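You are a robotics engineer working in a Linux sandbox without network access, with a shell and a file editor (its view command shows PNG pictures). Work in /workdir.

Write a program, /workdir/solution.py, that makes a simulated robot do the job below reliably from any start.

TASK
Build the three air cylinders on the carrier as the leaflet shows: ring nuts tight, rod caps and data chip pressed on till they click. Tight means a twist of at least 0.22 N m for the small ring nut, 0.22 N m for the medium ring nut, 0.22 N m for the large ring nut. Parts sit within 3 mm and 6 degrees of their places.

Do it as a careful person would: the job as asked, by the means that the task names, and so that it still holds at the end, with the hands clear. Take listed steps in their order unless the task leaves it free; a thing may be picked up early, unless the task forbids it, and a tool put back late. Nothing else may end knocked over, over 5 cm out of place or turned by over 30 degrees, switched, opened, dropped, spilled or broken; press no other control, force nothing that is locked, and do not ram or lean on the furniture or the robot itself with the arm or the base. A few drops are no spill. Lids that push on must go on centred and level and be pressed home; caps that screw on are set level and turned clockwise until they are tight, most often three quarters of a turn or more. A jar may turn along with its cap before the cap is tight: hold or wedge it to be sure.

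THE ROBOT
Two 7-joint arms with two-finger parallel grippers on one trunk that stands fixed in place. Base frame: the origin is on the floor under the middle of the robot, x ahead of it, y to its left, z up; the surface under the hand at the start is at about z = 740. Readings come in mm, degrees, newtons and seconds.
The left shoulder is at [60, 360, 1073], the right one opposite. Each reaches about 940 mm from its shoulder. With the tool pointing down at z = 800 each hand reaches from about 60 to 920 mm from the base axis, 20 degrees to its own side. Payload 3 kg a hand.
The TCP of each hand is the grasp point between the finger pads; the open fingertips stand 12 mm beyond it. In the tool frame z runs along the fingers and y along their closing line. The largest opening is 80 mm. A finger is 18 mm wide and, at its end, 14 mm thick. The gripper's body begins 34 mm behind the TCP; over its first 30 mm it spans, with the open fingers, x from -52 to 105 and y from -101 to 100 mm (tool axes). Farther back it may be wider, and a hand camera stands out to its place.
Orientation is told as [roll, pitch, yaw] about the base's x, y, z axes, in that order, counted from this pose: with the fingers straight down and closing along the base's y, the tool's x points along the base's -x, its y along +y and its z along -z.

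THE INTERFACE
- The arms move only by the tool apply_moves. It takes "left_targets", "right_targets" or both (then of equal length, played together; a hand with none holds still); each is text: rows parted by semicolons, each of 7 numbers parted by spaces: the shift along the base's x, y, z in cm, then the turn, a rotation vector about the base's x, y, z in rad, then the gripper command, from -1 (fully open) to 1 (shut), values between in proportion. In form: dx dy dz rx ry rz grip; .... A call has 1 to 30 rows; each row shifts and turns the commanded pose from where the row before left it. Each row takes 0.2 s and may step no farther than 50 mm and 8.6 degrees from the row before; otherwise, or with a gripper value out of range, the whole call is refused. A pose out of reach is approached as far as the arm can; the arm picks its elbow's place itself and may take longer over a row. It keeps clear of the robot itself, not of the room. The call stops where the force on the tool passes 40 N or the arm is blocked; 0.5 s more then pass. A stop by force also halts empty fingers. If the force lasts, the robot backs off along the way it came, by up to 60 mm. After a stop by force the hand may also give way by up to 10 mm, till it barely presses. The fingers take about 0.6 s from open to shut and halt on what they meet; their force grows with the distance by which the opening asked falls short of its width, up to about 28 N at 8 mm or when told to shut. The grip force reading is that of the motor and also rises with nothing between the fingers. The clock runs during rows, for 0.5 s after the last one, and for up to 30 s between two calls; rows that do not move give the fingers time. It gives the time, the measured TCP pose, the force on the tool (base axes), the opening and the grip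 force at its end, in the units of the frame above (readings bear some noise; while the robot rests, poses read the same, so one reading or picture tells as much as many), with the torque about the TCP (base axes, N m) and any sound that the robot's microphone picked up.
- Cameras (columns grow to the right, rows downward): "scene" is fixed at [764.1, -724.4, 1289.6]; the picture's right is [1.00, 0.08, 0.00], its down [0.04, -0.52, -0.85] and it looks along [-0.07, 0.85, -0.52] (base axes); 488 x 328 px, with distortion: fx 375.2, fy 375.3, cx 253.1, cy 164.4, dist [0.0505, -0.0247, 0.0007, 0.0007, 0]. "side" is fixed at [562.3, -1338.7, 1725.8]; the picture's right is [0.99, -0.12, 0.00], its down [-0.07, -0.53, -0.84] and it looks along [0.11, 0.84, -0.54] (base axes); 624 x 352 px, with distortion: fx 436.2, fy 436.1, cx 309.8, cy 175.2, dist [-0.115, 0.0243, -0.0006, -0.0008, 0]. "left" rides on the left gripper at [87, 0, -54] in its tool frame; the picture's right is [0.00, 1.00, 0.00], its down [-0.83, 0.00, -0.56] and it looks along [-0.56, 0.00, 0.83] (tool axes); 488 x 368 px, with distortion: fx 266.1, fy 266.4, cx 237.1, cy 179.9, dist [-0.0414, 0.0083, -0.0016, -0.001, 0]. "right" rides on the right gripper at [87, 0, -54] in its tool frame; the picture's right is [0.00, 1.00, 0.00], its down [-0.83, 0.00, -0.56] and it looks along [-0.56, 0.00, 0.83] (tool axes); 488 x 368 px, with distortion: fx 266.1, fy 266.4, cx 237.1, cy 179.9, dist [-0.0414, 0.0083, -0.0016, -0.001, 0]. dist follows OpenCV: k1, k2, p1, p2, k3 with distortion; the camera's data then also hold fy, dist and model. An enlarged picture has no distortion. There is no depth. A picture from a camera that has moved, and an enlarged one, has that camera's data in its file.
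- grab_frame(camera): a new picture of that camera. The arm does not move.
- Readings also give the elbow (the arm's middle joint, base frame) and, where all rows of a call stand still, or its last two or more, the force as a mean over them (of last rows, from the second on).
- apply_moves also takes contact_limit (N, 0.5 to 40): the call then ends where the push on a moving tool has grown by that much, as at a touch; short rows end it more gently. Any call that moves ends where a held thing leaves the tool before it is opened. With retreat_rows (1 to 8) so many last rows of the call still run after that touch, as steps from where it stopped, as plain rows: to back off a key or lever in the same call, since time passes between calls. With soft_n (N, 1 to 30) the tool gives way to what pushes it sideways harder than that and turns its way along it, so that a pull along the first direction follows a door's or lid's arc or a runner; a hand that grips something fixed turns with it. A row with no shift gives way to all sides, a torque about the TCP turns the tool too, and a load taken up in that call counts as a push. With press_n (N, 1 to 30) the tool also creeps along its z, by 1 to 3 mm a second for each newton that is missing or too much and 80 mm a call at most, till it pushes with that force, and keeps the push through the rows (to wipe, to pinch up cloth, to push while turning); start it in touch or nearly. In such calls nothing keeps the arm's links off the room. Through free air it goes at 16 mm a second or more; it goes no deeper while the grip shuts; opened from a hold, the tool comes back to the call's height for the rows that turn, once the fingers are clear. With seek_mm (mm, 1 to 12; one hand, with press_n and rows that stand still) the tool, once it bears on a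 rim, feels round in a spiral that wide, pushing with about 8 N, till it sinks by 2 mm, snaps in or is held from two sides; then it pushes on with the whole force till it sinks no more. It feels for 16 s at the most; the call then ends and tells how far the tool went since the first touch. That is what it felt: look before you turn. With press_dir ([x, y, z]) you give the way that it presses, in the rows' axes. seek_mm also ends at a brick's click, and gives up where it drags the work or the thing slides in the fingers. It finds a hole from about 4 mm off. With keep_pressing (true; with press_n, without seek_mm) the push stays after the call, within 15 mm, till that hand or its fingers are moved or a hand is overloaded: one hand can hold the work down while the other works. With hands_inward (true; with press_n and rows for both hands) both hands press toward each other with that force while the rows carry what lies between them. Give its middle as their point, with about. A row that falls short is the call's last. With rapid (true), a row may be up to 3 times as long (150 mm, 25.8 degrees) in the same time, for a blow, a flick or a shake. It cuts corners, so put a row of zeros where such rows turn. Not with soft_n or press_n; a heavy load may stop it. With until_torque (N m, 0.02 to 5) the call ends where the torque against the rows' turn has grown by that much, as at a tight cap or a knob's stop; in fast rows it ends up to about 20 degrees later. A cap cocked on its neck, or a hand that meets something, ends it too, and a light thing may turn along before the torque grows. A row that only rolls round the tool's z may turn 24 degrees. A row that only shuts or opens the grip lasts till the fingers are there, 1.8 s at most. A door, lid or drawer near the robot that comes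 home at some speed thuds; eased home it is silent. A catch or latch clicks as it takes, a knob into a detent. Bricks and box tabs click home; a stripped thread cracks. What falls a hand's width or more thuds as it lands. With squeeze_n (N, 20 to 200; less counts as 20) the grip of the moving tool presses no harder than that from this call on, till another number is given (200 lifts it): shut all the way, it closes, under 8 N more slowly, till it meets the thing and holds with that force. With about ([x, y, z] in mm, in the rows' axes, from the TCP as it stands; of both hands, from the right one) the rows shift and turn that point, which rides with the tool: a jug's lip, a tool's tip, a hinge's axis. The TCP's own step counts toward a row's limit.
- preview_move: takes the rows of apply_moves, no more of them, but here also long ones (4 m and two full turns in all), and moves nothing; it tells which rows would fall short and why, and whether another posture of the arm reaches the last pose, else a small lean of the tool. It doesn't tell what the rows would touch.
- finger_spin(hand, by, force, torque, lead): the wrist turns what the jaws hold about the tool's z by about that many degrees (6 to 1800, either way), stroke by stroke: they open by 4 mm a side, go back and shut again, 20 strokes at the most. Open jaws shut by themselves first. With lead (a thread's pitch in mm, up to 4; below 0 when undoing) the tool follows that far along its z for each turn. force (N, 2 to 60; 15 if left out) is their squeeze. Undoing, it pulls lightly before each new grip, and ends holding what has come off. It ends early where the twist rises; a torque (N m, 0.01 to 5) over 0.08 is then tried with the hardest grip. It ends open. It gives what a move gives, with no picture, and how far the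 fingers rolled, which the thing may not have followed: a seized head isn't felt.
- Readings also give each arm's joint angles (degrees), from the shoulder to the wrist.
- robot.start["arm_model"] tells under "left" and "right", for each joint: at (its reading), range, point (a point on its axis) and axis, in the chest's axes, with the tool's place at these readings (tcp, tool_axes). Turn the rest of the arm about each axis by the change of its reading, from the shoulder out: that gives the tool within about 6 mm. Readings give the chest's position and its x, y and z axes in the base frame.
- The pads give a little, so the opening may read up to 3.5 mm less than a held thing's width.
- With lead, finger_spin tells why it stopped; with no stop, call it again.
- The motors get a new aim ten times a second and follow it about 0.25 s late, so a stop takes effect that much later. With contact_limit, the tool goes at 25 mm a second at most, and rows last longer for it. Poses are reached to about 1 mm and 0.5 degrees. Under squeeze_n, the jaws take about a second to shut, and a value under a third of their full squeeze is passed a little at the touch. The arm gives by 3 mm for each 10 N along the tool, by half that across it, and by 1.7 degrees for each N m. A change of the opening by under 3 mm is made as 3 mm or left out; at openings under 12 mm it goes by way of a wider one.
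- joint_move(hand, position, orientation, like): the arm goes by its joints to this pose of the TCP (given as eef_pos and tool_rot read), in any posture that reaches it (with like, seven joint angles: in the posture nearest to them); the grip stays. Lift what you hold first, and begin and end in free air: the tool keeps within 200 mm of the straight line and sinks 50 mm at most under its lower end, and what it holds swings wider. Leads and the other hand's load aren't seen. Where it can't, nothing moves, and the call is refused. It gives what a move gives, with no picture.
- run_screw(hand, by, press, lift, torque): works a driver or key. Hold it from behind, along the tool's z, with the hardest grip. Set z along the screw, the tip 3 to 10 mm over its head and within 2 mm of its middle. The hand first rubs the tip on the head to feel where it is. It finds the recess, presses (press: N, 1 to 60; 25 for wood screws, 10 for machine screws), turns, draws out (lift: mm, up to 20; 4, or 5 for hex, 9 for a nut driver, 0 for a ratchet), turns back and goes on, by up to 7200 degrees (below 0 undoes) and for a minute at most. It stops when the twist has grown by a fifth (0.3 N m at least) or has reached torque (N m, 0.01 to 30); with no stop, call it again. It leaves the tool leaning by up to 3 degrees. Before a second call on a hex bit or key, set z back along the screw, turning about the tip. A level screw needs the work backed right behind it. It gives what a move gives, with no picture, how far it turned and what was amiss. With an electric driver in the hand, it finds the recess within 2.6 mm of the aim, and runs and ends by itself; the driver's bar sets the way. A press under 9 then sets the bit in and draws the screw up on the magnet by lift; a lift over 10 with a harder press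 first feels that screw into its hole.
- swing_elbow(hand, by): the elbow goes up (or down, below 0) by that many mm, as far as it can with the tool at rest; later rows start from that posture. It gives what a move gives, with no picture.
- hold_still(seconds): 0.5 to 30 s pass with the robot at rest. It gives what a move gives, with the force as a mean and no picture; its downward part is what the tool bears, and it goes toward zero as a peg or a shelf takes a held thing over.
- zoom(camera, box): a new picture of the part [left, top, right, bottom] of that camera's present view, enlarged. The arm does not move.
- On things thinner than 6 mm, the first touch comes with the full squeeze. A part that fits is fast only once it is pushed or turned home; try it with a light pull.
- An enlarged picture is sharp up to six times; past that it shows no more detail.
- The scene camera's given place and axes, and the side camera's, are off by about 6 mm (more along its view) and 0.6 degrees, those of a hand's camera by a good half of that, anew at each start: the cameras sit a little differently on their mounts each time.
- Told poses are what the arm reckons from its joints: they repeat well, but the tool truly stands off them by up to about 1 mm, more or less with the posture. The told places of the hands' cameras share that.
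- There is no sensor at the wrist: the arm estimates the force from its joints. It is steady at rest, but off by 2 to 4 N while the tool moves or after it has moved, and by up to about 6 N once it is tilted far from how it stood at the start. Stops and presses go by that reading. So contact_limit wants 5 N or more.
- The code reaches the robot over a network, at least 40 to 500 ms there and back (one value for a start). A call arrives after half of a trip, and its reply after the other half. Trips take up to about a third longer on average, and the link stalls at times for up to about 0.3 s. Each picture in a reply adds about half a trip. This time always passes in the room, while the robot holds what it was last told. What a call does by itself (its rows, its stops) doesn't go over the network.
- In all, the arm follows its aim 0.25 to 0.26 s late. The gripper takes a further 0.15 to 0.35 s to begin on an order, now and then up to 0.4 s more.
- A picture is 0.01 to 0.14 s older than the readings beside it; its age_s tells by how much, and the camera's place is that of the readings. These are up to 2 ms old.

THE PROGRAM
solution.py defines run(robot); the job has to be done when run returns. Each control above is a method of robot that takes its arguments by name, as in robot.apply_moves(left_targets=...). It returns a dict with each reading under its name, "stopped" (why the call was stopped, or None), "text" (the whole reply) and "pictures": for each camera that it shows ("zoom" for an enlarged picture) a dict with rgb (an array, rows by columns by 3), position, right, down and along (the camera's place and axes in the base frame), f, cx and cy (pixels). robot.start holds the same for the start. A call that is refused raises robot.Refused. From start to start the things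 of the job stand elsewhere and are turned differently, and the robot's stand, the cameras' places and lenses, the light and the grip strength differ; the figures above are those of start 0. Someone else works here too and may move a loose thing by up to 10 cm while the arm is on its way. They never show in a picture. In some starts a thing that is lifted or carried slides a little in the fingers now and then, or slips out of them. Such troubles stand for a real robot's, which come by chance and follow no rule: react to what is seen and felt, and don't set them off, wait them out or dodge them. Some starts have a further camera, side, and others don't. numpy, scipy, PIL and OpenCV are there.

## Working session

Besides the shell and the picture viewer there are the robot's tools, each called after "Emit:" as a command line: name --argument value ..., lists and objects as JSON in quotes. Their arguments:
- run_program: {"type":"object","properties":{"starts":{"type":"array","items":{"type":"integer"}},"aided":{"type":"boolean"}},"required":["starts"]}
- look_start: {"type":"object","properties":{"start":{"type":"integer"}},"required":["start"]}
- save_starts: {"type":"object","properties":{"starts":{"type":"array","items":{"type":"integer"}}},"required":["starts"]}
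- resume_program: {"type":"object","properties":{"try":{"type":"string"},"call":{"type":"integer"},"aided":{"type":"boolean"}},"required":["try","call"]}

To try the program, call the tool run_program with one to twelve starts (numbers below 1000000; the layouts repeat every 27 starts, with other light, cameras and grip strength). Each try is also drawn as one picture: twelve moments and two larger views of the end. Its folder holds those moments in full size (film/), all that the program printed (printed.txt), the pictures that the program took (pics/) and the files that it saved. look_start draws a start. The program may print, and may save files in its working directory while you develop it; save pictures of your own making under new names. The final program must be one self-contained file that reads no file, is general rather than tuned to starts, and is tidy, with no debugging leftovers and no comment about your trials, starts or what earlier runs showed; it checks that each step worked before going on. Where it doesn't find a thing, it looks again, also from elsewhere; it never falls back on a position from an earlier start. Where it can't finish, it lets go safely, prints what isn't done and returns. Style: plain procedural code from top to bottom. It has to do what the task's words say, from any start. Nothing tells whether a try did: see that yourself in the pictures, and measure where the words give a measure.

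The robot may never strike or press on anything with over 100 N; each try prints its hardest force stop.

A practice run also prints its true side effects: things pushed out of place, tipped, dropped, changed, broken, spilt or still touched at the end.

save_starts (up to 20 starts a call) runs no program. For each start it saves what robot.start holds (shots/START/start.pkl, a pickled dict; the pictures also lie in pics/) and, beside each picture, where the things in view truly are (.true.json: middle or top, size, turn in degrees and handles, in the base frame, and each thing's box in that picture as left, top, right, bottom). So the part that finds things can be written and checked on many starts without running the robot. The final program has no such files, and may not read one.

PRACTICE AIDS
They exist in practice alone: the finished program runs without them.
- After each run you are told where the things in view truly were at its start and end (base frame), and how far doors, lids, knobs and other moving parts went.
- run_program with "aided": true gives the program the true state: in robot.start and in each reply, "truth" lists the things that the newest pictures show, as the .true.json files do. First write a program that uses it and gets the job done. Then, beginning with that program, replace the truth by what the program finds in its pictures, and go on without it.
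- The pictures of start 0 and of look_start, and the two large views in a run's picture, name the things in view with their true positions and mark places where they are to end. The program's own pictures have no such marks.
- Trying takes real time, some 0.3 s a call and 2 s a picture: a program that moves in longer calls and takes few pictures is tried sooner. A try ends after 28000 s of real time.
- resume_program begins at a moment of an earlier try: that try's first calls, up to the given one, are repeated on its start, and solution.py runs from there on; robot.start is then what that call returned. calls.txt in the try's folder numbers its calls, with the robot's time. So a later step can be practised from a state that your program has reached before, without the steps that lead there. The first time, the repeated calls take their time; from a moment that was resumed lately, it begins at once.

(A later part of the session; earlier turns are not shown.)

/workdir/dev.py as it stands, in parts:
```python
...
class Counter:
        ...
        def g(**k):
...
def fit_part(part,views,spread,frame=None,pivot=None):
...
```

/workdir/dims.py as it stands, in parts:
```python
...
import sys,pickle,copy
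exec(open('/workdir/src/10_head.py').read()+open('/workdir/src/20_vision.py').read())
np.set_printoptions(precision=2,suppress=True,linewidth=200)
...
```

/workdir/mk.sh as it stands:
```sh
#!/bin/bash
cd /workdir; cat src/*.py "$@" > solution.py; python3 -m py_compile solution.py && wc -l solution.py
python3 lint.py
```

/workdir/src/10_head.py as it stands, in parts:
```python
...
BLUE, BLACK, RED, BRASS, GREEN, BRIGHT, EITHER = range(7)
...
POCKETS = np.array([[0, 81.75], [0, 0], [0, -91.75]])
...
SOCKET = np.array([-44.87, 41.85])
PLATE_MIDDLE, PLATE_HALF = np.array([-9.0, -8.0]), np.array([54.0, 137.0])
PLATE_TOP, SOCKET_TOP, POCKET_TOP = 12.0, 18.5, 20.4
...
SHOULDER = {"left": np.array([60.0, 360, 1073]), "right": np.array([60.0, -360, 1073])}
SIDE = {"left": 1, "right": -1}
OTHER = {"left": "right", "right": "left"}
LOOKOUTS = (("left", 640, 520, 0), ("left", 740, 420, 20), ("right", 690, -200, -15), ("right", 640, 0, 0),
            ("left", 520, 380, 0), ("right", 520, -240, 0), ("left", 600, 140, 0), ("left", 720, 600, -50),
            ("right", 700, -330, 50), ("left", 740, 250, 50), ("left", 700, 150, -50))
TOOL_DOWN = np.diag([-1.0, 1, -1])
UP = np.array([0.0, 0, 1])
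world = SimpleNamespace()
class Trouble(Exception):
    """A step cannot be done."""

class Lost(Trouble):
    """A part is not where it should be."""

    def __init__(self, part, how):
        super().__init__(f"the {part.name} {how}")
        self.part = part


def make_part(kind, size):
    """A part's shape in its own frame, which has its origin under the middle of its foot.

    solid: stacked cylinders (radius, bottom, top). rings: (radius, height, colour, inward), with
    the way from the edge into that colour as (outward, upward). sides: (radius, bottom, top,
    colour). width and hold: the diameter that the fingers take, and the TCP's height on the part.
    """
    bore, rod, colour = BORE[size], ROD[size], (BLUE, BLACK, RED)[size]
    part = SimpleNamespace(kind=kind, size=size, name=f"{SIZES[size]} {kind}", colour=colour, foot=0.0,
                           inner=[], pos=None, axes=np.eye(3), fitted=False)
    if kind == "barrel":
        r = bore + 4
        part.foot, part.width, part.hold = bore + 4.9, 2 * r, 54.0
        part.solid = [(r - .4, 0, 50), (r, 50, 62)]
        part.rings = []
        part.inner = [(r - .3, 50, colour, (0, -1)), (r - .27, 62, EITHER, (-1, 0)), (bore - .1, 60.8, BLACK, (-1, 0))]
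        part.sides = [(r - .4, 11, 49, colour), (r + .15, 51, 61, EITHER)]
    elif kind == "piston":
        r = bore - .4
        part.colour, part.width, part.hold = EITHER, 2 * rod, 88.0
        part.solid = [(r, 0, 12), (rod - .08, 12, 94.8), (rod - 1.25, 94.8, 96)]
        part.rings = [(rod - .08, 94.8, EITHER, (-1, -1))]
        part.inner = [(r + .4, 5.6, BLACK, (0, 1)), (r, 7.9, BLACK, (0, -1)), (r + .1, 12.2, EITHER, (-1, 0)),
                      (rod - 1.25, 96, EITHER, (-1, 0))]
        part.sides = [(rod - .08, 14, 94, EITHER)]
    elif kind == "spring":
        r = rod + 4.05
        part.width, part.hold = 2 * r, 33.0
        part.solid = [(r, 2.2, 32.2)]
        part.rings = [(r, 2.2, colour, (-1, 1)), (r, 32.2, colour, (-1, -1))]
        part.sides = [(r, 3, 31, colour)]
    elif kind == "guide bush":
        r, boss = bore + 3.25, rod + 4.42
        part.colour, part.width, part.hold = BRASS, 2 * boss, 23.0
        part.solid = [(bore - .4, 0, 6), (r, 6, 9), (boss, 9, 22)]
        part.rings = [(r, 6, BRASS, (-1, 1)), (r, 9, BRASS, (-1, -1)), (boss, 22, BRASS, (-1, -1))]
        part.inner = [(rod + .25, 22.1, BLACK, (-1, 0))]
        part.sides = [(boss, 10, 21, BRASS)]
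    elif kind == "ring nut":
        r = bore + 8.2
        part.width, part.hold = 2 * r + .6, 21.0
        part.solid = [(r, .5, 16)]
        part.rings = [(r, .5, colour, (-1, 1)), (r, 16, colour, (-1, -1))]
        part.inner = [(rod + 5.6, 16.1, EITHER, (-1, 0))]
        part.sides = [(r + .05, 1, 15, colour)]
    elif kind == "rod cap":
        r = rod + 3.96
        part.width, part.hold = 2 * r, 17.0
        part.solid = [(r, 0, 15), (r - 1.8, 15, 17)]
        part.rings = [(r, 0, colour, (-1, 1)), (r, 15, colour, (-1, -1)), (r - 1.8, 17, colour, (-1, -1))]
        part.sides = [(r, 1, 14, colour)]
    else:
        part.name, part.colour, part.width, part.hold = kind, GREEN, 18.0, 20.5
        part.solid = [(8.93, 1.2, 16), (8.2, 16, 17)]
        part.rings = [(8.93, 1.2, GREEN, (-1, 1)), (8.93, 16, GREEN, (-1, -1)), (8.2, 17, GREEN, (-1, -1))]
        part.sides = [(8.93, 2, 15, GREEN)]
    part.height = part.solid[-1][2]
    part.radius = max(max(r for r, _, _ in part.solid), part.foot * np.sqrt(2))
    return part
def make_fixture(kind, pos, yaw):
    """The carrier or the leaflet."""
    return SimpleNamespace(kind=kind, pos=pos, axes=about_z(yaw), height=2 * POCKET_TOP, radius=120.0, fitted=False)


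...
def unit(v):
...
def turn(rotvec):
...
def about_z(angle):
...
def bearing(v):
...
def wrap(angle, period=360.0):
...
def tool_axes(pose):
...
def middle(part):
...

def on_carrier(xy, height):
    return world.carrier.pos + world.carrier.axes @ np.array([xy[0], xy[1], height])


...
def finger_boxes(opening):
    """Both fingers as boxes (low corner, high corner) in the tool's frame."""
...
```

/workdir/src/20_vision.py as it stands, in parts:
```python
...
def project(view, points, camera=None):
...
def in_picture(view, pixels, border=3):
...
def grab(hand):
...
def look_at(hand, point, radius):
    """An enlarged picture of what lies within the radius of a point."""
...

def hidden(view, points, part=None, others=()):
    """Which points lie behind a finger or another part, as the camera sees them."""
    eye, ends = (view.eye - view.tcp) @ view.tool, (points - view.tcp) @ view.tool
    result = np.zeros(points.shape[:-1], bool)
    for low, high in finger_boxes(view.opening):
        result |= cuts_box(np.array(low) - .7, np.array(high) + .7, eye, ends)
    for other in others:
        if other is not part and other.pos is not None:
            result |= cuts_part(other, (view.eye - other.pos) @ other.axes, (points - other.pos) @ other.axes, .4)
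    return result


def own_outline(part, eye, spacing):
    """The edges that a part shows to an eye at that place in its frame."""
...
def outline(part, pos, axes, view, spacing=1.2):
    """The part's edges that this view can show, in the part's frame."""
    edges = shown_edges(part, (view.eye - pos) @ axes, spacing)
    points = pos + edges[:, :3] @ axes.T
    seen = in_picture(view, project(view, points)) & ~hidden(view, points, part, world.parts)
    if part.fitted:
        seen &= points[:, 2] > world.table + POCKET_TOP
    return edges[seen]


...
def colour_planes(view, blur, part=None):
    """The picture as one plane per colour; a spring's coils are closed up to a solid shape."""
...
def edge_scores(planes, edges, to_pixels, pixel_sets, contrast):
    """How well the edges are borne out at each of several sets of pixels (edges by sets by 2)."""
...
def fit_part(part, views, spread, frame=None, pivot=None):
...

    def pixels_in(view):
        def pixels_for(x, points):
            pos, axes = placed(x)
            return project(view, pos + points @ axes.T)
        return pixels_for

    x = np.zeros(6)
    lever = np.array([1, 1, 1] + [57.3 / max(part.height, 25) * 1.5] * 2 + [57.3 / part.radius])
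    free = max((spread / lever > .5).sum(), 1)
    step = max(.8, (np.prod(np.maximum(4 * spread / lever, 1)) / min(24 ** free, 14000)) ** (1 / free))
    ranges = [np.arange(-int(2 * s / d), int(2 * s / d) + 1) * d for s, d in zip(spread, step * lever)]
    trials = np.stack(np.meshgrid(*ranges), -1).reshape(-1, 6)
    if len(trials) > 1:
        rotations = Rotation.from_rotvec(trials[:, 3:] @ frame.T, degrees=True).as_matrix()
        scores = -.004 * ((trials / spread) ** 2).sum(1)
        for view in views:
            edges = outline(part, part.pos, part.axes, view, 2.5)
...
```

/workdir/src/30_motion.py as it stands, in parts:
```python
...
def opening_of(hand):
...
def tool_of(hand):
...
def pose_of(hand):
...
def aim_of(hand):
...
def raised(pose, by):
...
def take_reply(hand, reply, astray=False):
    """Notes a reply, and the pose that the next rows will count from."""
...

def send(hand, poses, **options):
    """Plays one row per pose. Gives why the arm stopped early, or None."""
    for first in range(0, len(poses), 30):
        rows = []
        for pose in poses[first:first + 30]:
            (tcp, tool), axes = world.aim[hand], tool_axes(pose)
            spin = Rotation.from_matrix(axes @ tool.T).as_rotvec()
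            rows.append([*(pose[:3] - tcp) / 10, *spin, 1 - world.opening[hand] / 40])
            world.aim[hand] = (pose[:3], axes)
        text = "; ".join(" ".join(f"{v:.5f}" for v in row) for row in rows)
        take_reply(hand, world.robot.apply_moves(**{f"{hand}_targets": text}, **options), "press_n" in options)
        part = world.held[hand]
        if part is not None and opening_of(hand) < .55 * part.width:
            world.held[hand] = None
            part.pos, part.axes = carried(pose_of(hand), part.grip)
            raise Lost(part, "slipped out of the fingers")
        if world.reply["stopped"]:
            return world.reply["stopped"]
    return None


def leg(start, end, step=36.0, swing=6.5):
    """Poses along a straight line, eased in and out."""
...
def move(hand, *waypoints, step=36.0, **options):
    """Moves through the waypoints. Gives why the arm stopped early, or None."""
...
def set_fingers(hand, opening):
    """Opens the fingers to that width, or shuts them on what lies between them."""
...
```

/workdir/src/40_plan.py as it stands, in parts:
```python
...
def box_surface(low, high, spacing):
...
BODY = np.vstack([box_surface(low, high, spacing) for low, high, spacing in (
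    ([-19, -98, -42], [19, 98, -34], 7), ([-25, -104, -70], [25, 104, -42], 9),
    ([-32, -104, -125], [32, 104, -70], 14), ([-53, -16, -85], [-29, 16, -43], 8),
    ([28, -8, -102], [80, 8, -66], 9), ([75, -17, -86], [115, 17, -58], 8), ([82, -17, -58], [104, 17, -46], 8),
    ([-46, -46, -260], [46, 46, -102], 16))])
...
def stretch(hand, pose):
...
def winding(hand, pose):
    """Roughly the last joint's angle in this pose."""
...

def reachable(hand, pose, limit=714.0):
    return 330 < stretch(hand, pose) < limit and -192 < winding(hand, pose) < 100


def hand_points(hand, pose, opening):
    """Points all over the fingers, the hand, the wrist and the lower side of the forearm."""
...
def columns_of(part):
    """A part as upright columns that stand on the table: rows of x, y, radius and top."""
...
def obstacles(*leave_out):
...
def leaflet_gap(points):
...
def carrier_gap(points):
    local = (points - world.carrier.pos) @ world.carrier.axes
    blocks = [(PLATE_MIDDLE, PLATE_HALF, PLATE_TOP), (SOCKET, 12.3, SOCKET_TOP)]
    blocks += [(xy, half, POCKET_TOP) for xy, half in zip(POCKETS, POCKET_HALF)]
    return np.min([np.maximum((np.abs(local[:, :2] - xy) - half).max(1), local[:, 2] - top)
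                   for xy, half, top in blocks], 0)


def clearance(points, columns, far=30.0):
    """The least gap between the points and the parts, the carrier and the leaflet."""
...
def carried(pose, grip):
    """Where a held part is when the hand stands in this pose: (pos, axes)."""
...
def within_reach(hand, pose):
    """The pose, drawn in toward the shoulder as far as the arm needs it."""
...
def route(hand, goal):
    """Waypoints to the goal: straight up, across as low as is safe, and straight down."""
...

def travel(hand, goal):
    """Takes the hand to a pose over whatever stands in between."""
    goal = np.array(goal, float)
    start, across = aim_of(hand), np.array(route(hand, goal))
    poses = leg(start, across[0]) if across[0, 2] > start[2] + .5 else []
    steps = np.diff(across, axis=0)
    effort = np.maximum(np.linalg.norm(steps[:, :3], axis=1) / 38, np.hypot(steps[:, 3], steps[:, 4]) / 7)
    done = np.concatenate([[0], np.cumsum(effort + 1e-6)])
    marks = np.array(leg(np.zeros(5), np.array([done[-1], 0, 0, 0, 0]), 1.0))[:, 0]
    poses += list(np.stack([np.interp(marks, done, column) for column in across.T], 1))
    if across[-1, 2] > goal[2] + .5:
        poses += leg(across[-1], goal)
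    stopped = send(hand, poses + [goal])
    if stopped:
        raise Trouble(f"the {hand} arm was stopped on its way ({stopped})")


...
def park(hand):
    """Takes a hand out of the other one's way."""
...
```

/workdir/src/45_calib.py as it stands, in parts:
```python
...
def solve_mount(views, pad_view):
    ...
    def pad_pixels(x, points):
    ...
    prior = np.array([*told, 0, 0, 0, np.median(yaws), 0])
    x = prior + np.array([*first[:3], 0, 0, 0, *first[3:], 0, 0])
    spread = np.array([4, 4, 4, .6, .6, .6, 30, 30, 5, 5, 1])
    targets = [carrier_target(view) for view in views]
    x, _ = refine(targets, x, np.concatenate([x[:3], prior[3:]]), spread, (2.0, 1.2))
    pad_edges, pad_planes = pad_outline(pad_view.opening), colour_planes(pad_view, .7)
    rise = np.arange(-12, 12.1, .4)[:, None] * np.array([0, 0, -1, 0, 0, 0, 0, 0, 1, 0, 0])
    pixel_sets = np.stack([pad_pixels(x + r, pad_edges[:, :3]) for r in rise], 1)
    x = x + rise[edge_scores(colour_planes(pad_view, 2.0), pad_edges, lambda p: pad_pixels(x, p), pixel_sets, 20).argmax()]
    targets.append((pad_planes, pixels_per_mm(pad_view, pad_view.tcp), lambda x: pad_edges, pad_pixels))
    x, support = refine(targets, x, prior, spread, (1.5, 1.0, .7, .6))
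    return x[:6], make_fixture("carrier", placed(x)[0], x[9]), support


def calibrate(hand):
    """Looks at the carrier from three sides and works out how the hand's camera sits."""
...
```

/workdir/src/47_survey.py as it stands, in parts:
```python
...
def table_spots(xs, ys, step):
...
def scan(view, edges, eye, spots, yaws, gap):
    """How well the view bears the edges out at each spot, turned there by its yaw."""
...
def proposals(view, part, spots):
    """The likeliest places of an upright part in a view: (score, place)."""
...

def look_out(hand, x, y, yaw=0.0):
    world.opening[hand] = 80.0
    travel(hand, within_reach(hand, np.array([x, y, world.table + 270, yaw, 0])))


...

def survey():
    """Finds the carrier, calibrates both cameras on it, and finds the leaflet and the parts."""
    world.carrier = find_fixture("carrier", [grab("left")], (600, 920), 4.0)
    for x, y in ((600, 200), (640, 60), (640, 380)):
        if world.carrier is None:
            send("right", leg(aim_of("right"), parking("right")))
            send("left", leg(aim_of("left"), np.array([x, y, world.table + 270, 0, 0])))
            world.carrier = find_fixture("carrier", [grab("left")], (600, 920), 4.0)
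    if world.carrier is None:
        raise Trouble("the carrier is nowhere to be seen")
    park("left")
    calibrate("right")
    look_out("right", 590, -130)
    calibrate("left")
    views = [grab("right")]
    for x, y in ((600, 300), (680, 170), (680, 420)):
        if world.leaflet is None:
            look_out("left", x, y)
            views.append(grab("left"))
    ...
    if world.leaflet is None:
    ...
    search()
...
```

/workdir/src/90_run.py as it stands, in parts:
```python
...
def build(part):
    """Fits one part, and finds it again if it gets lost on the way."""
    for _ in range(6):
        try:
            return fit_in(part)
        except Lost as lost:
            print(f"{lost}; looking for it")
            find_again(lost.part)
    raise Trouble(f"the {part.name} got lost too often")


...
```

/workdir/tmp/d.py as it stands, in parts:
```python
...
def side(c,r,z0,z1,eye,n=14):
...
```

```bash
cd /workdir && mkdir -p bak && cp -r src bak/src_v1 && python3 - <<'EOF'
import re
def sub(path,a,b,n=1):
    s=open(path).read(); assert s.count(a)>=1,(path,a); open(path,'w').write(s.replace(a,b) if n==0 else s.replace(a,b,n))
H='src/10_head.py'
sub(H,'''class Lost(Trouble):''','''class Stuck(Trouble):
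    """A part cannot be fitted the way it is held."""


class Lost(Trouble):''')
sub(H,'''    colour). width and hold: the diameter that the fingers take, and the TCP's height on the part.
    """''','''    colour). width and hold: the diameter that the fingers take, and the TCP's height on the part.
    tilts: the ways it can come to rest. waist: the height at which it is taken once it has toppled.
    """''')
sub(H,'''                           inner=[], pos=None, axes=np.eye(3), fitted=False)''',
'''                           inner=[], tilts=(0, 90, 180), waist=8.0, pos=None, axes=np.eye(3), fitted=False)''')
sub(H,'''        part.solid = [(r - .4, 0, 50), (r, 50, 62)]
        part.rings = []
''','''        part.tilts, part.waist = (0, 91), 42.0
        part.solid = [(r - .4, 0, 50), (r, 50, 62)]
        part.rings = []
''')
sub(H,'''        part.solid = [(r, 0, 12), (rod - .08, 12, 94.8)''','''        part.tilts, part.waist = (0, 90 + bearing([83, r - rod])), 60.0
        part.solid = [(r, 0, 12), (rod - .08, 12, 94.8)''')
sub(H,'''        part.solid = [(r, 2.2, 32.2)]''','''        part.tilts, part.waist = (0, 90), 20.0
        part.solid = [(r, 2.2, 32.2)]''')
sub(H,'''        part.solid = [(bore - .4, 0, 6), (r, 6, 9), (boss, 9, 22)]''','''        part.tilts = (0, 90 + bearing([13, r - boss]), 180)
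        part.solid = [(bore - .4, 0, 6), (r, 6, 9), (boss, 9, 22)]''')
sub(H,'''        part.inner = [(rod + .25, 22.1, BLACK, (-1, 0))]''','''        part.inner = [(rod + .25, 22.1, BLACK, (-1, 0)), (rod + .25, -.1, BLACK, (-1, 0))]''')
sub(H,'''        part.inner = [(rod + 5.6, 16.1, EITHER, (-1, 0))]''','''        part.inner = [(rod + 5.6, 16.1, EITHER, (-1, 0)), (bore + 4.3, .4, EITHER, (-1, 0))]''')
sub(H,'''        part.sides = [(r, 1, 14, colour)]''','''        part.inner = [(rod + .2, -.1, EITHER, (-1, 0))]
        part.sides = [(r, 1, 14, colour)]''')
sub(H,'''    return SimpleNamespace(kind=kind, pos=pos, axes=about_z(yaw), height=2 * POCKET_TOP, radius=120.0, fitted=False)''',
'''    return SimpleNamespace(kind=kind, name=kind, pos=pos, axes=about_z(yaw), height=2 * POCKET_TOP, radius=120.0,
                           fitted=False)''')
sub(H,'''def on_carrier(xy, height):''','''def upright(part):
    return part.axes[2, 2] > .97


def underside(part, axes):
    """How far the part reaches below its origin when it is turned so."""
    slant = np.hypot(axes[0, 2], axes[1, 2])
    return max(r * slant - z * axes[2, 2] for r, *ends in part.solid + [(part.foot, 0, 0)] for z in ends)


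def resting(part, tilt, heading):
    """The pose of a part at rest, seen from the spot under its middle: (pos, axes)."""
    axes = about_z(heading) @ turn([0, tilt, 0])
    return np.array([*(-axes[:2, 2] * part.height / 2), underside(part, axes)]), axes


def apart(a, b):
    return np.linalg.norm((a - b)[..., :2], axis=-1)


def on_carrier(xy, height):''')
V='src/20_vision.py'
sub(V,'''def hidden(view, points, part=None, others=()):
    """Which points lie behind a finger or another part, as the camera sees them."""''','''def hidden(view, points, part):
    """Which of a part's points lie behind a finger or another part, as the camera sees them."""''')
sub(V,'''    for other in others:
        if other is not part and other.pos is not None:''','''    for other in world.parts:
        if other.name != part.name and other.pos is not None:''')
sub(V,"~hidden(view, points, part, world.parts)","~hidden(view, points, part)")
sub(V,'''    lever = np.array([1, 1, 1] + [57.3 / max(part.height, 25) * 1.5] * 2 + [57.3 / part.radius])
''','''    sweep = max(part.radius, part.height / 2 * np.linalg.norm(np.cross(part.axes[:, 2], frame[:, 2])))
    lever = np.array([1, 1, 1] + [57.3 / max(part.height, 25) * 1.5] * 2 + [57.3 / sweep])
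''')
M='src/30_motion.py'
sub(M,"opening_of(hand) < .55 * part.width","opening_of(hand) < .55 * part.span")
sub(M,'''def send(hand, poses, **options):
    """Plays one row per pose. Gives why the arm stopped early, or None."""
    for first in range(0, len(poses), 30):
        rows = []
        for pose in poses[first:first + 30]:
            (tcp, tool), axes = world.aim[hand], tool_axes(pose)
            spin = Rotation.from_matrix(axes @ tool.T).as_rotvec()
            rows.append([*(pose[:3] - tcp) / 10, *spin, 1 - world.opening[hand] / 40])
            world.aim[hand] = (pose[:3], axes)
        text = "; ".join(" ".join(f"{v:.5f}" for v in row) for row in rows)
        take_reply(hand, world.robot.apply_moves(**{f"{hand}_targets": text}, **options), "press_n" in options)
''','''def rows_for(hand, poses):
    """The argument that takes a hand through the poses, one row each."""
    rows, (tcp, tool) = [], world.aim[hand]
    for pose in poses:
        spin = Rotation.from_matrix(tool_axes(pose) @ tool.T).as_rotvec()
        rows.append([*(pose[:3] - tcp) / 10, *spin, 1 - world.opening[hand] / 40])
        tcp, tool = pose[:3], tool_axes(pose)
    return {f"{hand}_targets": "; ".join(" ".join(f"{v:.5f}" for v in row) for row in rows)}


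def send(hand, poses, **options):
    """Plays one row per pose. Gives why the arm stopped early, or None."""
    for first in range(0, len(poses), 30):
        some = poses[first:first + 30]
        reply = world.robot.apply_moves(**rows_for(hand, some), **options)
        world.aim[hand] = (some[-1][:3], tool_axes(some[-1]))
        take_reply(hand, reply, "press_n" in options)
''')
P='src/40_plan.py'
sub(P,'''def reachable(hand, pose, limit=714.0):
    return 330 < stretch(hand, pose) < limit and -192 < winding(hand, pose) < 100
''','''def strain(hand, pose):
    """How awkward a pose is for the arm; infinite where it is out of reach."""
    length, wound = stretch(hand, pose), winding(hand, pose)
    outward, sideways = pose[4] * np.cos(np.radians(wound)), abs(pose[4] * np.sin(np.radians(wound)))
    if not (330 < length < 716 and -201 < wound < 100 and outward > -48 and sideways < 48):
        return np.inf
    return abs(wound) / 60 + abs(pose[4]) / 8 + (sideways + max(0.0, -outward)) / 12 + max(0.0, length - 705) / 3
''')
sub(P,'''def travel(hand, goal):''','''def in_reach(hand, *goals):
    """Asks the robot whether the arm gets to the first goal on its route, and straight on to the others."""
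    try:
        across = route(hand, goals[0])
    except Trouble:
        return False
    poses = across[:-1:1 + len(across) // 20] + across[-1:] + list(goals)
    return "fall short" not in world.robot.preview_move(**rows_for(hand, poses))["text"]


def travel(hand, goal):''')
sub(P,'''    blocks = [(PLATE_MIDDLE, PLATE_HALF, PLATE_TOP), (SOCKET, 12.3, SOCKET_TOP)]''','''    blocks = [(PLATE_MIDDLE, PLATE_HALF, PLATE_TOP), (SOCKET, 12.3, SOCKET_TOP)]''')
C='src/45_calib.py'
sub(C,'''    x = x + rise[edge_scores(colour_planes(pad_view, 2.0), pad_edges, lambda p: pad_pixels(x, p), pixel_sets, 20).argmax()]
''','''    scores = edge_scores(colour_planes(pad_view, 2.0), pad_edges, lambda p: pad_pixels(x, p), pixel_sets, 20)
    x = x + rise[scores.argmax()]
''')
EOF
sed -n '/^def proposals/,$p' src/47_survey.py | head -5; ls runs/018_start14/ runs/018_start14/pics | tail -5
```

```text
def proposals(view, part, spots):
    """The likeliest places of an upright part in a view: (score, place)."""
    stand_in, eye = make_part(part.kind, part.size), np.array([220.0, 0, 330])
    stand_in.foot = 0.0
    edges = own_outline(stand_in, eye, 4.0 if part.radius > 14 else 2.5)
195_zoom.png
205_zoom.json
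205_zoom.png
213_zoom.json
213_zoom.png
```

```bash
cd /workdir && python3 - <<'EOF'
s=open('src/47_survey.py').read()
a=s.index('def proposals'); b=s.index('def survey():')
new='''def proposals(view, part, spots, tilt):
    """The likeliest poses in a view of a part that rests at that tilt: (score, pos, axes)."""
    stand_in, eye = make_part(part.kind, part.size), np.array([220.0, 0, 330])
    stand_in.foot = stand_in.foot if tilt else 0.0
    facing, gap = bearing((view.eye - spots).T), 1.2 if part.kind == "piston" else 2.0
    headings = np.arange(0, 360, 6 if part.height > 50 else 15) if tilt % 180 else np.zeros(1)
    scores = []
    for heading in headings:
        pos, axes = resting(part, tilt, heading)
        edges = own_outline(stand_in, (eye - pos) @ axes, 4.0 if part.radius > 14 else 2.5)
        edges[:, :9] = (edges[:, :9].reshape(-1, 3) @ axes.T).reshape(-1, 9)
        edges[:, :3] += pos
        scores.append(scan(view, edges, eye, spots, facing, gap))
    yaws, scores, found = facing + headings[np.argmax(scores, 0)], np.max(scores, 0), []
    for _ in range(3):
        best = scores.argmax()
        pos, axes = resting(part, tilt, yaws[best])
        found.append((scores[best], spots[best] + pos, axes))
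        scores[apart(spots, spots[best]) < 22] = 0
    return found


def recognise(view, part, place, tilt):
    """Tries the part near that place in a close-up: (support, pos, axes)."""
    spots = table_spots(place[0] + np.array([-24, 25]), place[1] + np.array([-24, 25]), 1.5)
    trial = make_part(part.kind, part.size)
    _, trial.pos, trial.axes = proposals(view, part, spots, tilt)[0]
    swing = 4 if tilt % 180 else 23 if part.foot else .01
    pos, axes, support = fit_part(trial, [view], (1.2, 1.2, .01, .01, .01, swing), pivot=middle(trial))
    return support, pos, axes


def missing():
    return [part for part in world.parts if part.pos is None]


def loose():
    """The parts that are neither fitted nor held."""
    return [part for part in world.parts if not part.fitted and all(part is not p for p in world.held.values())]


def taken(place, *leave_out):
    """Whether a known part stands at that place."""
    known = obstacles(*leave_out)
    return (apart(known[:, :2], place[:2]) < known[:, 2] + 3).any()


def open_spots(view):
    """Places on the table that the view shows and where a loose part may stand."""
    spots = table_spots((500, 1020), (-420, 720), 2.5)
    spots = spots[in_picture(view, project(view, spots))]
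    back = (spots - world.leaflet.pos) @ world.leaflet.axes[:, 0]
    sight = view.eye + (spots - view.eye) * np.array([.55, .7, .85, 1])[:, None, None]
    covered = (back > -5) & (leaflet_gap(sight.reshape(-1, 3)).reshape(4, -1) < 8).any(0)
    return spots[~covered & (carrier_gap(spots) > 6)]


def find_parts(hand, toppled=False):
    """Looks for the missing parts from where the hand is; they stand upright unless they may have toppled."""
    view, ways, dark = grab(hand), 3 if toppled else 1, (BLACK, EITHER)
    spots = open_spots(view)
    ranked = [(score, part, pos + axes[:, 2] * part.height / 2) for part in missing() for tilt in part.tilts[:ways]
              for score, pos, axes in proposals(view, part, spots, tilt)]
    for score, part, place in sorted(ranked, key=lambda r: -r[0]):
        if score < (.08 if part.kind == "piston" else .2) or part.pos is not None or taken(place):
            continue
        close = look_at(hand, place, max(part.radius + .35 * part.height + 14, 42))
        rivals = [p for p in loose() if p.colour == part.colour or p.colour in dark and part.colour in dark]
        support, pos, axes, winner = max(((*recognise(close, p, place, tilt), p) for p in rivals
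                                          for tilt in p.tilts[:ways]), key=lambda r: r[0])
        sure = support > (.82 if winner.kind == "rod cap" or winner.pos is not None else .7)
        if sure and not taken(pos + axes[:, 2] * winner.height / 2, winner):
            winner.pos, winner.axes = pos, axes


def look_out(hand, x, y, yaw=0.0, height=270.0):
    park(OTHER[hand])
    world.opening[hand] = 80.0
    travel(hand, within_reach(hand, np.array([x, y, world.table + height, yaw, 0])))


def search(lookouts, toppled=False):
    """Looks round the table from one place after another until every part is found."""
    for hand, x, y, yaw in lookouts:
        if missing():
            look_out(hand, x, y, yaw)
            find_parts(hand, toppled)
    if missing():
        raise Trouble(f"the {missing()[0].name} is nowhere to be seen")


def close_up(hand, part, margin):
    return look_at(hand, middle(part), part.radius + part.height * .35 + margin + 4)


def spot_part(hand, part, shift=3.0, swing=23.0):
    """Looks at a resting part from where the hand is and corrects its pose. Gives whether it is there."""
    swing = min(swing, 4) if abs(part.axes[2, 2]) < .97 else swing if part.foot else .01
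    view = close_up(hand, part, 2.5 * shift)
    pos, axes, support = fit_part(part, [view], (shift, shift, .01, .01, .01, swing), pivot=middle(part))
    if support > .45:
        part.pos, part.axes = pos, axes
    return support > .45


def look_round(place):
    """Checks the loose parts round a place from above, and looks for all that are missing."""
    x, y, _ = place
    hand = "left" if y > -20 else "right"
    near = [(hand, max(x - back, 470), y + aside, yaw)
            for back, aside, yaw in ((100, 0, 0), (60, 80, -40), (60, -80, 40))]
    look_out(*near[0])
    for part in loose():
        if part.pos is not None and apart(part.pos, place) < 150 and not spot_part(hand, part):
            part.pos = None
    search(near + list(LOOKOUTS), True)


def find_again(part):
    """Looks for a lost part, first round the place where it was last."""
    place, part.pos, part.fitted = part.pos, None, False
    for hand in SIDE:
        pose = aim_of(hand)
        if pose[2] < world.table + 150:
            move(hand, within_reach(hand, raised(pose, world.table + 150 - pose[2])))
    look_round(place)


'''
s=s[:a]+new+s[b:]
s=s.replace('''    park("left")
    calibrate("right")
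    look_out("right", 590, -130)
    calibrate("left")
    views = [grab("right")]
''','''    park("left")
    calibrate("right")
    look_out("right", 590, -130)
    views = [grab("right")]
    calibrate("left")
''')
open('src/47_survey.py','w').write(s)
EOF
sed -n '/^def survey/,$p' src/47_survey.py
```

```text
def survey():
    """Finds the carrier, calibrates both cameras on it, and finds the leaflet and the parts."""
    world.carrier = find_fixture("carrier", [grab("left")], (600, 920), 4.0)
    for x, y in ((600, 200), (640, 60), (640, 380)):
        if world.carrier is None:
            send("right", leg(aim_of("right"), parking("right")))
            send("left", leg(aim_of("left"), np.array([x, y, world.table + 270, 0, 0])))
            world.carrier = find_fixture("carrier", [grab("left")], (600, 920), 4.0)
    if world.carrier is None:
        raise Trouble("the carrier is nowhere to be seen")
    park("left")
    calibrate("right")
    look_out("right", 590, -130)
    views = [grab("right")]
    calibrate("left")
    for x, y in ((600, 300), (680, 170), (680, 420)):
        if world.leaflet is None:
            look_out("left", x, y)
            views.append(grab("left"))
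            world.leaflet = find_fixture("leaflet", views, (760, 1100), 6.0)
    if world.leaflet is None:
        raise Trouble("the leaflet is nowhere to be seen")
    find_parts("right")
    find_parts("left")
    search()
    world.front = min(part.pos[0] for part in world.parts)
```

```bash
cd /workdir && python3 - <<'EOF'
s=open('src/47_survey.py').read()
s=s.replace('''height=270.0):
    park(OTHER[hand])
    world.opening[hand] = 80.0
    travel(hand, within_reach(hand, np.array([x, y, world.table + height, yaw, 0])))''','''):
    world.opening[hand] = 80.0
    travel(hand, within_reach(hand, np.array([x, y, world.table + 270, yaw, 0])))''').replace("yaw=0.0, ):","yaw=0.0):")
s=s.replace('''        if missing():
            look_out(hand, x, y, yaw)''','''        if missing():
            park(OTHER[hand])
            look_out(hand, x, y, yaw)''')
s=s.replace('''    look_out(*near[0])
''','''    park(OTHER[hand])
    look_out(*near[0])
''')
s=s.replace('''    views = [grab("right")]
    calibrate("left")
''','''    calibrate("left")
    views = [grab("right")]
''').replace("    search()\n","    search(LOOKOUTS)\n")
open('src/47_survey.py','w').write(s)
EOF
cat > src/50_handle.py <<'EOF'
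# ---------------------------------------------------------------- choosing a grasp

def span_of(part):
    """The diameter that the fingers take on a part, the way it rests."""
    return part.width if upright(part) else 2 * next(r for r, _, top in part.solid if top > part.waist)


def grasp_pose(part, yaw, pitch, short=0.0, aside=0.0):
    """The pose that takes a part; the hand may stop a little short of its axis, or stand to one side."""
    slant = np.radians(abs(pitch))
    tip = 12.2 * np.cos(slant) + 9 * np.sin(slant)
    if upright(part):
        floor = 10.8 if part.kind == "guide bush" else 3.0
        point = part.pos + UP * max(part.hold - 12.2 + min(tip, 12.2) - (3 if pitch else 0), floor + tip)
        short += 3 * np.sin(slant)
    else:
        point = part.pos + part.waist * part.axes[:, 2]
        point[2] = max(point[2] + 2, part.pos[2] - underside(part, part.axes) + 1.5 + tip)
    return np.array([*(point + about_z(yaw) @ [-np.sign(pitch) * short, aside, 0]), yaw, pitch])


def grasp_room(hand, part, pose, opening, columns):
    """The least gap round the hand while it takes the part."""
    points = np.vstack([hand_points(hand, pose, width) for width in np.arange(opening, span_of(part), -20)])
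    body = points[((points - pose[:3]) @ tool_axes(pose))[:, 2] < -33]
    return min(clearance(points, columns), clearance(body, columns_of(part)) + 3, body[:, 2].min() - world.table - 2)


def grip_on(part, tcp, tool):
    return (part.pos - tcp) @ tool, tool.T @ part.axes


def pose_for(grip, pos, yaw):
    """The hand's pose at that yaw which holds a part upright at pos."""
    lean = grip[1][:, 2]
    pose = np.array([0, 0, 0, yaw, np.degrees(np.arctan2(-lean[0], -lean[2]))])
    pose[4] *= abs(pose[4]) > 1.2
    pose[:3] = pos - tool_axes(pose) @ grip[0]
    return pose


def standing_pose(part, grip, place, yaw):
    """The pose that stands a held part at a place, as near to upright as the table lets the hand lean."""
    pose = pose_for(grip, place, yaw)
    shape = np.vstack([BODY + [0, 0, 4]] + [box_surface(low, high, 99) for low, high in finger_boxes(0)])
    while True:
        pos, axes = carried(pose, grip)
        pose[:3] += place + UP * underside(part, axes) - pos
        lacking = place[2] + 1.2 - (pose[:3] + shape @ tool_axes(pose).T)[:, 2].min()
        if lacking < 5 or abs(pose[4]) < 2:
            return raised(pose, max(lacking, 0))
        pose[4] -= 2 * np.sign(pose[4])


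def grasp_options(hand, part, pitch):
    """The hand's grasps at that pitch that are within reach: (cost, pose, opening)."""
    ahead, span = bearing(part.pos - SHOULDER[hand]), span_of(part)
    yaws = ahead + SIDE[hand] * np.arange(-200, 100, 8)
    if abs(part.axes[2, 2]) < .97:
        yaws = ahead + wrap(bearing(part.axes[:, 2]) - ahead, 180) + np.array([-180, 0, 180])
    for yaw in yaws:
        pose = grasp_pose(part, yaw, pitch)
        short = 5.0 if pitch and upright(part) and stretch(hand, pose) > 708 else 0.0
        cost = strain(hand, grasp_pose(part, yaw, pitch, short)) + (9 if pitch or hand == "right" else 0)
        if cost < np.inf and not upright(part):
            grip = grip_on(part, pose[:3], tool_axes(pose))
            stood = carried(standing_pose(part, grip, part.pos, yaw), grip)[1]
            cost += np.degrees(np.arccos(min(1.0, stood[2, 2]))) / 2
        for play, aside in ((16, 0), (9, 0), (9, 10), (9, -10), (9, 20), (9, -20)) if cost < np.inf else ():
            if not aside or part.height < 20 and span + play + 2 * abs(aside) <= 80:
                yield (cost + (16 - play) / 3 + abs(aside) / 4, grasp_pose(part, yaw, pitch, short, aside),
                       min(80.0, span + play + 2 * abs(aside)))


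def grasps(part, *leave_out, hands=tuple(SIDE), pitches=(0, 12, -12, 22, -22, 27, 32, -32, 42, -42, -50, -58)):
    """Ways to take the part where it rests, best first."""
    columns, found, best = obstacles(part, *leave_out), [], -np.inf
    options = [(*option, hand) for hand in hands for pitch in pitches for option in grasp_options(hand, part, pitch)]
    for cost, pose, opening, hand in sorted(options, key=lambda option: option[0]):
        if 14.5 - cost < best - 2:
            break
        room = grasp_room(hand, part, pose, opening, columns)
        if room > 2:
            merit = min(room, 12) + min(room, 25) / 10 - 3 * max(0.0, 5 - room) - cost
            found.append(SimpleNamespace(merit=merit, room=room, hand=hand, pose=pose, opening=opening))
            best = max(best, merit)
    return sorted(found, key=lambda grasp: -grasp.merit)


def room_for(ways):
    return ways[0].room if ways else 0.0


def hover(part, pose):
    """The pose from which the hand comes down on a part."""
    return raised(pose, max(25.0, columns_of(part)[:, 3].max() + 28 - pose[2]))


# ---------------------------------------------------------------- taking and setting down parts

def check_grip(hand, part):
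    """Looks how the part sits in the fingers. Gives whether it was seen there."""
    tcp, tool = tool_of(hand)
    part.pos, part.axes = tcp + tool @ part.grip[0], tool @ part.grip[1]
    view, best = close_up(hand, part, 8), (None, None, 0.0)
    for spread in ((1.5, .7, 1.5, .3, 2, 1.5), (3, .7, 5, .3, 7, 3)):
        spread = (*spread[:5], spread[5] if part.foot else .01)
        fit = fit_part(part, [view], spread, tool, tcp + 3 * tool[:, 2])
        best = fit if fit[2] > best[2] + .05 else best
        if best[2] > .75:
            break
    if best[2] > .4:
        part.pos, part.axes = best[:2]
        part.grip = grip_on(part, tcp, tool)
    return best[2] > .4


def pick(part, ways):
    """Takes the part with the best of the grasps that the arm reaches. Gives that grasp."""
    grasp = next((g for g in ways[:12] if in_reach(g.hand, hover(part, g.pose), g.pose)), None)
    if grasp is None:
        raise Trouble(f"neither hand can get at the {part.name}")
    hand, planned = grasp.hand, middle(part)
    park(OTHER[hand])
    world.opening[hand], part.span = grasp.opening, span_of(part)
    travel(hand, hover(part, grasp.pose))
    if not spot_part(hand, part):
        raise Lost(part, "is not where it was")
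    pose = grasp.pose + np.array([*(middle(part) - planned), 0, 0])
    blocked = move(hand, raised(hover(part, pose), -5), pose, step=5, contact_limit=10)
    if not blocked or pose_of(hand)[2] < pose[2] + 1.5:
        set_fingers(hand, 0)
    if world.opening[hand] or not -4.5 < opening_of(hand) - part.span < 1.3:
        set_fingers(hand, grasp.opening)
        move(hand, hover(part, pose), step=15)
        raise Lost(part, "did not come between the fingers")
    tcp, tool = tool_of(hand)
    part.pos = part.pos - tool[:, 1] * ((middle(part) - tcp) @ tool[:, 1])
    spot_part(hand, part, .8, 1.5)
    part.grip, world.held[hand] = grip_on(part, tcp, tool), part
    move(hand, raised(aim_of(hand), 15), step=8)
    check_grip(hand, part)
    return grasp


def let_go(hand, part, rise=30.0):
    part.pos, part.axes = carried(pose_of(hand), part.grip)
    world.held[hand] = None
    set_fingers(hand, part.span + 10)
    move(hand, raised(aim_of(hand), 8), raised(aim_of(hand), rise), step=15)


def free_spot(hand, part, keep_from=None):
    """Where the hand can set its part down for the left hand to take it upright: (place, yaw)."""
    columns, stand_in, found = obstacles(part), make_part(part.kind, part.size), []
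    spots = table_spots((world.front, 800), (-240, 600), 15.0)
    gaps = (apart(spots[:, None, :2], columns[:, :2]) - columns[:, 2]).min(1)
    gaps = np.min([gaps, carrier_gap(spots) - 10, leaflet_gap(spots) - 40], 0) - part.radius
    usable = (gaps > 12) & (np.maximum(apart(spots, SHOULDER["left"]), apart(spots, SHOULDER[hand])) < 770)
    if keep_from is not None:
        usable &= apart(spots, keep_from) > 160
    merit = np.minimum(gaps, 45) - apart(spots, part.pos) / 40
    for index in [i for i in np.argsort(-merit) if usable[i]][:150:5]:
        stand_in.pos = spots[index]
        taking = room_for(grasps(stand_in, part, hands=["left"], pitches=[0]))
        yaws = bearing(stand_in.pos - SHOULDER[hand]) + SIDE[hand] * np.arange(-180, 100, 20)
        poses = [standing_pose(part, part.grip, stand_in.pos, yaw) for yaw in yaws]
        costs = [strain(hand, pose) + abs(pose[3] - aim_of(hand)[3]) / 30 for pose in poses]
        for cost, pose in sorted(zip(costs, poses), key=lambda option: option[0]):
            if cost < np.inf and (room := min(taking, grasp_room(hand, stand_in, pose, part.span + 10, columns))) > 2:
                if room > 8 and in_reach(hand, raised(pose, 14), pose):
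                    return stand_in.pos, pose[3]
                found.append((room, stand_in.pos, pose))
    for _, place, pose in sorted(found, key=lambda option: -option[0])[:12]:
        if in_reach(hand, raised(pose, 14), pose):
            return place, pose[3]
    raise Trouble(f"there is no room to set the {part.name} down")


def set_down(hand, part, keep_from=None):
    """Stands the held part on a free spot; one that tips onto its foot there is looked up afresh."""
    place, yaw = free_spot(hand, part, keep_from)
    travel(hand, raised(standing_pose(part, part.grip, place, yaw), 14))
    seen = check_grip(hand, part)
    pose = standing_pose(part, part.grip, place, yaw)
    move(hand, raised(pose, 5), raised(pose, -1), step=2.5, contact_limit=8)
    let_go(hand, part)
    if seen and part.axes[2, 2] > .995:
        part.pos[2], part.axes = place[2], about_z(bearing(part.axes[:, 0]))
    else:
        find_again(part)


def fetch(part):
    """Ends with the left hand holding the part upright; first moves it, or a neighbour, where that is needed."""
    for _ in range(7):
        ways = grasps(part)
        if room_for(ways) < 8:
            look_round(part.pos)
            ways = grasps(part)
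        near = [p for p in loose() if p is not part and apart(p.pos, part.pos) < 150]
        if room_for(ways) < 5 and room_for(grasps(part, *near)) > room_for(ways) + 2:
            near.sort(key=lambda p: apart(p.pos, part.pos) / p.height)
            neighbour = next((p for p in near if room_for(grasps(p)) > room_for(ways) + 2), None)
            if neighbour is not None:
                set_down(pick(neighbour, grasps(neighbour)).hand, neighbour, part.pos)
                continue
        standing = upright(part)
        grasp = pick(part, ways)
        if standing and grasp.hand == "left" and not grasp.pose[4]:
            return
        set_down(grasp.hand, part)
    raise Trouble(f"the {part.name} cannot be taken upright")


EOF
cat > src/60_build.py <<'EOF'
# ---------------------------------------------------------------- fitting the parts

# Heights of a part's foot over the table: where it passes a rod's tip or a rim, and where it sits.
GATES = {"data chip": [18], "barrel": [20], "piston": [74], "spring": [118], "guide bush": [118, 74],
         "ring nut": [118, 77], "rod cap": [118]}
SEAT = {"data chip": 12, "barrel": 12, "piston": 22, "spring": 34, "guide bush": 68, "ring nut": 65, "rod cap": 109}
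# How low the fingers take each part, and by how much it may stop short of that.
DEPTH = {"data chip": (11, 5.5), "barrel": (11.2, 2.8), "piston": (21.2, 2.8), "spring": (56, 2.5),
         "guide bush": (67.2, 2.8), "ring nut": (67.6, 4.5), "rod cap": (108, 5.5)}
THREAD_START, THREAD_PITCH = 69.6, 1.5
TWISTS = (.34, .34, .34, .3, .3, .26, .26)


def part_of(kind, size):
    return next(part for part in world.parts if (part.kind, part.size) == (kind, size))


def place_of(part, height):
    """A point at that height on the axis along which the part goes in."""
    if part.kind in ("data chip", "barrel"):
        return on_carrier(SOCKET if part.kind == "data chip" else POCKETS[part.size], height)
    base = part_of("barrel" if part.kind in ("piston", "ring nut") else "piston", part.size)
    return np.array([*base.pos[:2], world.table + height])


def fitting_pose(part, height):
    """The left hand's pose that has the part on its axis, with its foot at that height."""
    yaw = bearing(world.carrier.axes[:, 0])
    if part.foot:
        yaw = wrap(yaw - bearing((TOOL_DOWN @ part.grip[1])[:, 0]) + 10, 90) - 10
    return pose_for(part.grip, place_of(part, height), yaw)


def foot_of(part):
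    """Where the held part's foot is, counted from the table under its place."""
    return carried(pose_of("left"), part.grip)[0] - place_of(part, 0)


def line_up(part):
    """Brings the held part over its place."""
    first = GATES[part.kind][0]
    travel("left", fitting_pose(part, first + 12))
    if not check_grip("left", part) or abs(fitting_pose(part, first)[4]) > 5:
        raise Stuck(f"the {part.name} sits askew in the fingers")
    move("left", fitting_pose(part, first + 5), step=4)


def centre(part, gate, nudge):
    """Takes out what the arm has strayed from the part's axis, just above that height."""
    for height in (gate + 3.5, gate + 2.5):
        error = np.array([*nudge, height]) - foot_of(part)
        if np.linalg.norm(error[:2]) > .55:
            move("left", aim_of("left") + np.array([*(error * [.8, .8, 1]), 0, 0]), contact_limit=9)


def lower(part, height):
    """Lowers the held part's foot to that height. Gives by how much it has stopped short."""
    start, way = aim_of("left"), foot_of(part)[2] - height
    poses = leg(start, raised(start, -min(way, 10.0)), 2.5)
    if way > 10:
        poses += leg(poses[-1], raised(start, -way), 5)
    send("left", poses + poses[-1:], contact_limit=9)
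    return foot_of(part)[2] - height


def insert(part):
    """Lowers the held part into its place; where it sticks, lifts it, looks and aims anew."""
    gates, (depth, slack), nudge = GATES[part.kind], DEPTH[part.kind], np.zeros(2)
    for attempt in range(4):
        line_up(part)
        for gate, goal in zip(gates, [g + 5 for g in gates[1:]] + [depth]):
            centre(part, gate, nudge)
            if lower(part, goal) > slack:
                break
        if attempt > 1 and foot_of(part)[2] > depth + slack and part.kind != "ring nut":
            send("left", [aim_of("left")] * 4, press_n=9, seek_mm=4)
            lower(part, depth)
        if foot_of(part)[2] < depth + slack:
            return
        nudge = -.7 * unit(foot_of(part)[:2] - nudge) if attempt else nudge
        move("left", raised(aim_of("left"), gates[0] + 12 - foot_of(part)[2]), step=8)
    raise Stuck(f"the {part.name} does not go in")


def settle(part, height):
    part.pos, part.axes, part.fitted = place_of(part, height), world.carrier.axes, True


def height_of(part):
    """Looks at a part on its axis. Gives its foot's height, or None if it is not seen there."""
    pos, axes, support = fit_part(part, [close_up("left", part, 6)], (.5, .5, 2, .01, .01, .01))
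    return pos[2] - world.table if support > .45 else None


def over_place(part, height):
    """The left hand's upright pose on the part's axis, with the TCP at that height."""
    return np.array([*place_of(part, height), bearing(world.carrier.axes[:, 0]), 0])


def clicked():
    return any("snap" in sound or "click" in sound for sound in world.heard)


def press(*forces):
    """Presses down, harder each time, until it clicks; then eases off."""
    for force in forces:
        send("left", [aim_of("left")] * 8, press_n=force)
        if clicked():
            break
    send("left", [raised(aim_of("left"), .25 * force)] * 2)


def press_home(part):
    """Presses a part on till it clicks: in the fingers, and failing that with the shut fingertips on its top."""
    if world.held["left"] is not None:
        if not clicked():
            press(15, 22)
        let_go("left", part, 22)
    if not clicked():
        top = SEAT[part.kind] + part.height + 12.2
        check_fitted(part, 4.5)
        travel("left", over_place(part, top + 10))
        set_fingers("left", 0)
        move("left", over_place(part, top), step=2.5, contact_limit=8)
        press(22, 30, 30)
        move("left", over_place(part, top + 15), step=8)
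        set_fingers("left", part.span + 10)
    if not clicked():
        raise Trouble(f"the {part.name} does not click on")


def spin(by, torque):
    """Turns the nut; the hand sinks along, but stays clear of the rods. Gives whether it met the twist."""
    lead = np.clip((pose_of("left")[2] - world.table - 86.5) / 3, .5, THREAD_PITCH)
    reply = world.robot.finger_spin(hand="left", by=by, force=15, torque=torque, lead=float(lead * np.sign(by)))
    take_reply("left", reply, True)
    world.opening["left"] = opening_of("left")
    return "twist" in (reply["stopped"] or "")


def tighten(part):
    """Screws the nut down until it lies on its seat and a further go finds it tight at once."""
    seat, height = SEAT[part.kind], THREAD_START
    if world.held["left"] is None or abs(pose_of("left")[4]) > 1.5 or pose_of("left")[2] < world.table + 88:
        world.held["left"] = None
        set_fingers("left", part.span + 8)
        move("left", over_place(part, height + part.hold), step=5, contact_limit=8)
    world.held["left"] = None
    for twist in TWISTS:
        turns = (height - seat) / THREAD_PITCH if height > seat + 1.5 else 0
        tight = spin(min(round(360 * turns) + 150, 1500), twist)
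        rolled = world.reply["fingers rolled"]
        settle(part, seat + 1 if tight else height - 1)
        height = height_of(part)
        if height is None:
            raise Lost(part, "is not on its thread")
        if tight and height > seat + 2.5:
            spin(-360, 2 * twist)
        elif tight and not turns and rolled < 40:
            return let_go("left", part, 22)
    raise Trouble(f"the {part.name} does not get tight")


def check_fitted(part, within=2.5):
    """Looks whether a released part sits in its place, if need be from other sides."""
    seat, first = SEAT[part.kind], aim_of("left")
    for swing in (0, 40, -40):
        if swing:
            travel("left", np.array([*first[:2], world.table + 150, swing, 0]))
        settle(part, seat)
        height = height_of(part)
        if height is not None and abs(height - seat) < within:
            spot_part("left", part, .8, .01)
            return
    raise Lost(part, "does not sit in its place")


def check_dropped(part):
    """Looks that a released spring has left the fingers and sunk into its barrel."""
    for height in (DEPTH[part.kind][0], foot_of(part)[2]):
        settle(part, height)
        if height_of(part) is not None:
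            raise Lost(part, "has not sunk into its barrel")
    settle(part, SEAT[part.kind])


def fit_in(part):
    """Takes a part from the table and fits it."""
    fetch(part)
    world.heard = []
    try:
        insert(part)
    except Lost:
        if apart(part.pos, place_of(part, 0)) > 3 or part.pos[2] > world.table + GATES[part.kind][0]:
            raise
        set_fingers("left", part.span + 10)
    if part.kind == "ring nut":
        tighten(part)
    elif part.kind in ("data chip", "rod cap"):
        press_home(part)
    else:
        let_go("left", part, 40 if part.kind == "spring" else 22)
    if part.kind == "spring":
        check_dropped(part)
    else:
        check_fitted(part)


EOF
python3 - <<'EOF'
s=open('/workdir/src/90_run.py').read()
s=s.replace('''    """Fits one part, and finds it again if it gets lost on the way."""
    for _ in range(6):
        try:
            return fit_in(part)
        except Lost as lost:
            print(f"{lost}; looking for it")
            find_again(lost.part)
    raise Trouble(f"the {part.name} got lost too often")
''','''    """Fits one part; takes it afresh if it sticks, and finds it again if it gets lost on the way."""
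    for _ in range(6):
        try:
            if world.held["left"] is not None:
                set_down("left", part)
            return fit_in(part)
        except Stuck as stuck:
            print(f"{stuck}; taking it afresh")
        except Lost as lost:
            print(f"{lost}; looking for it")
            find_again(lost.part)
    raise Trouble(f"the {part.name} could not be fitted")
''')
open('/workdir/src/90_run.py','w').write(s)
EOF
./mk.sh
```

```text
1578 solution.py
unused: []
long lines: []
world attrs never set: set()
```

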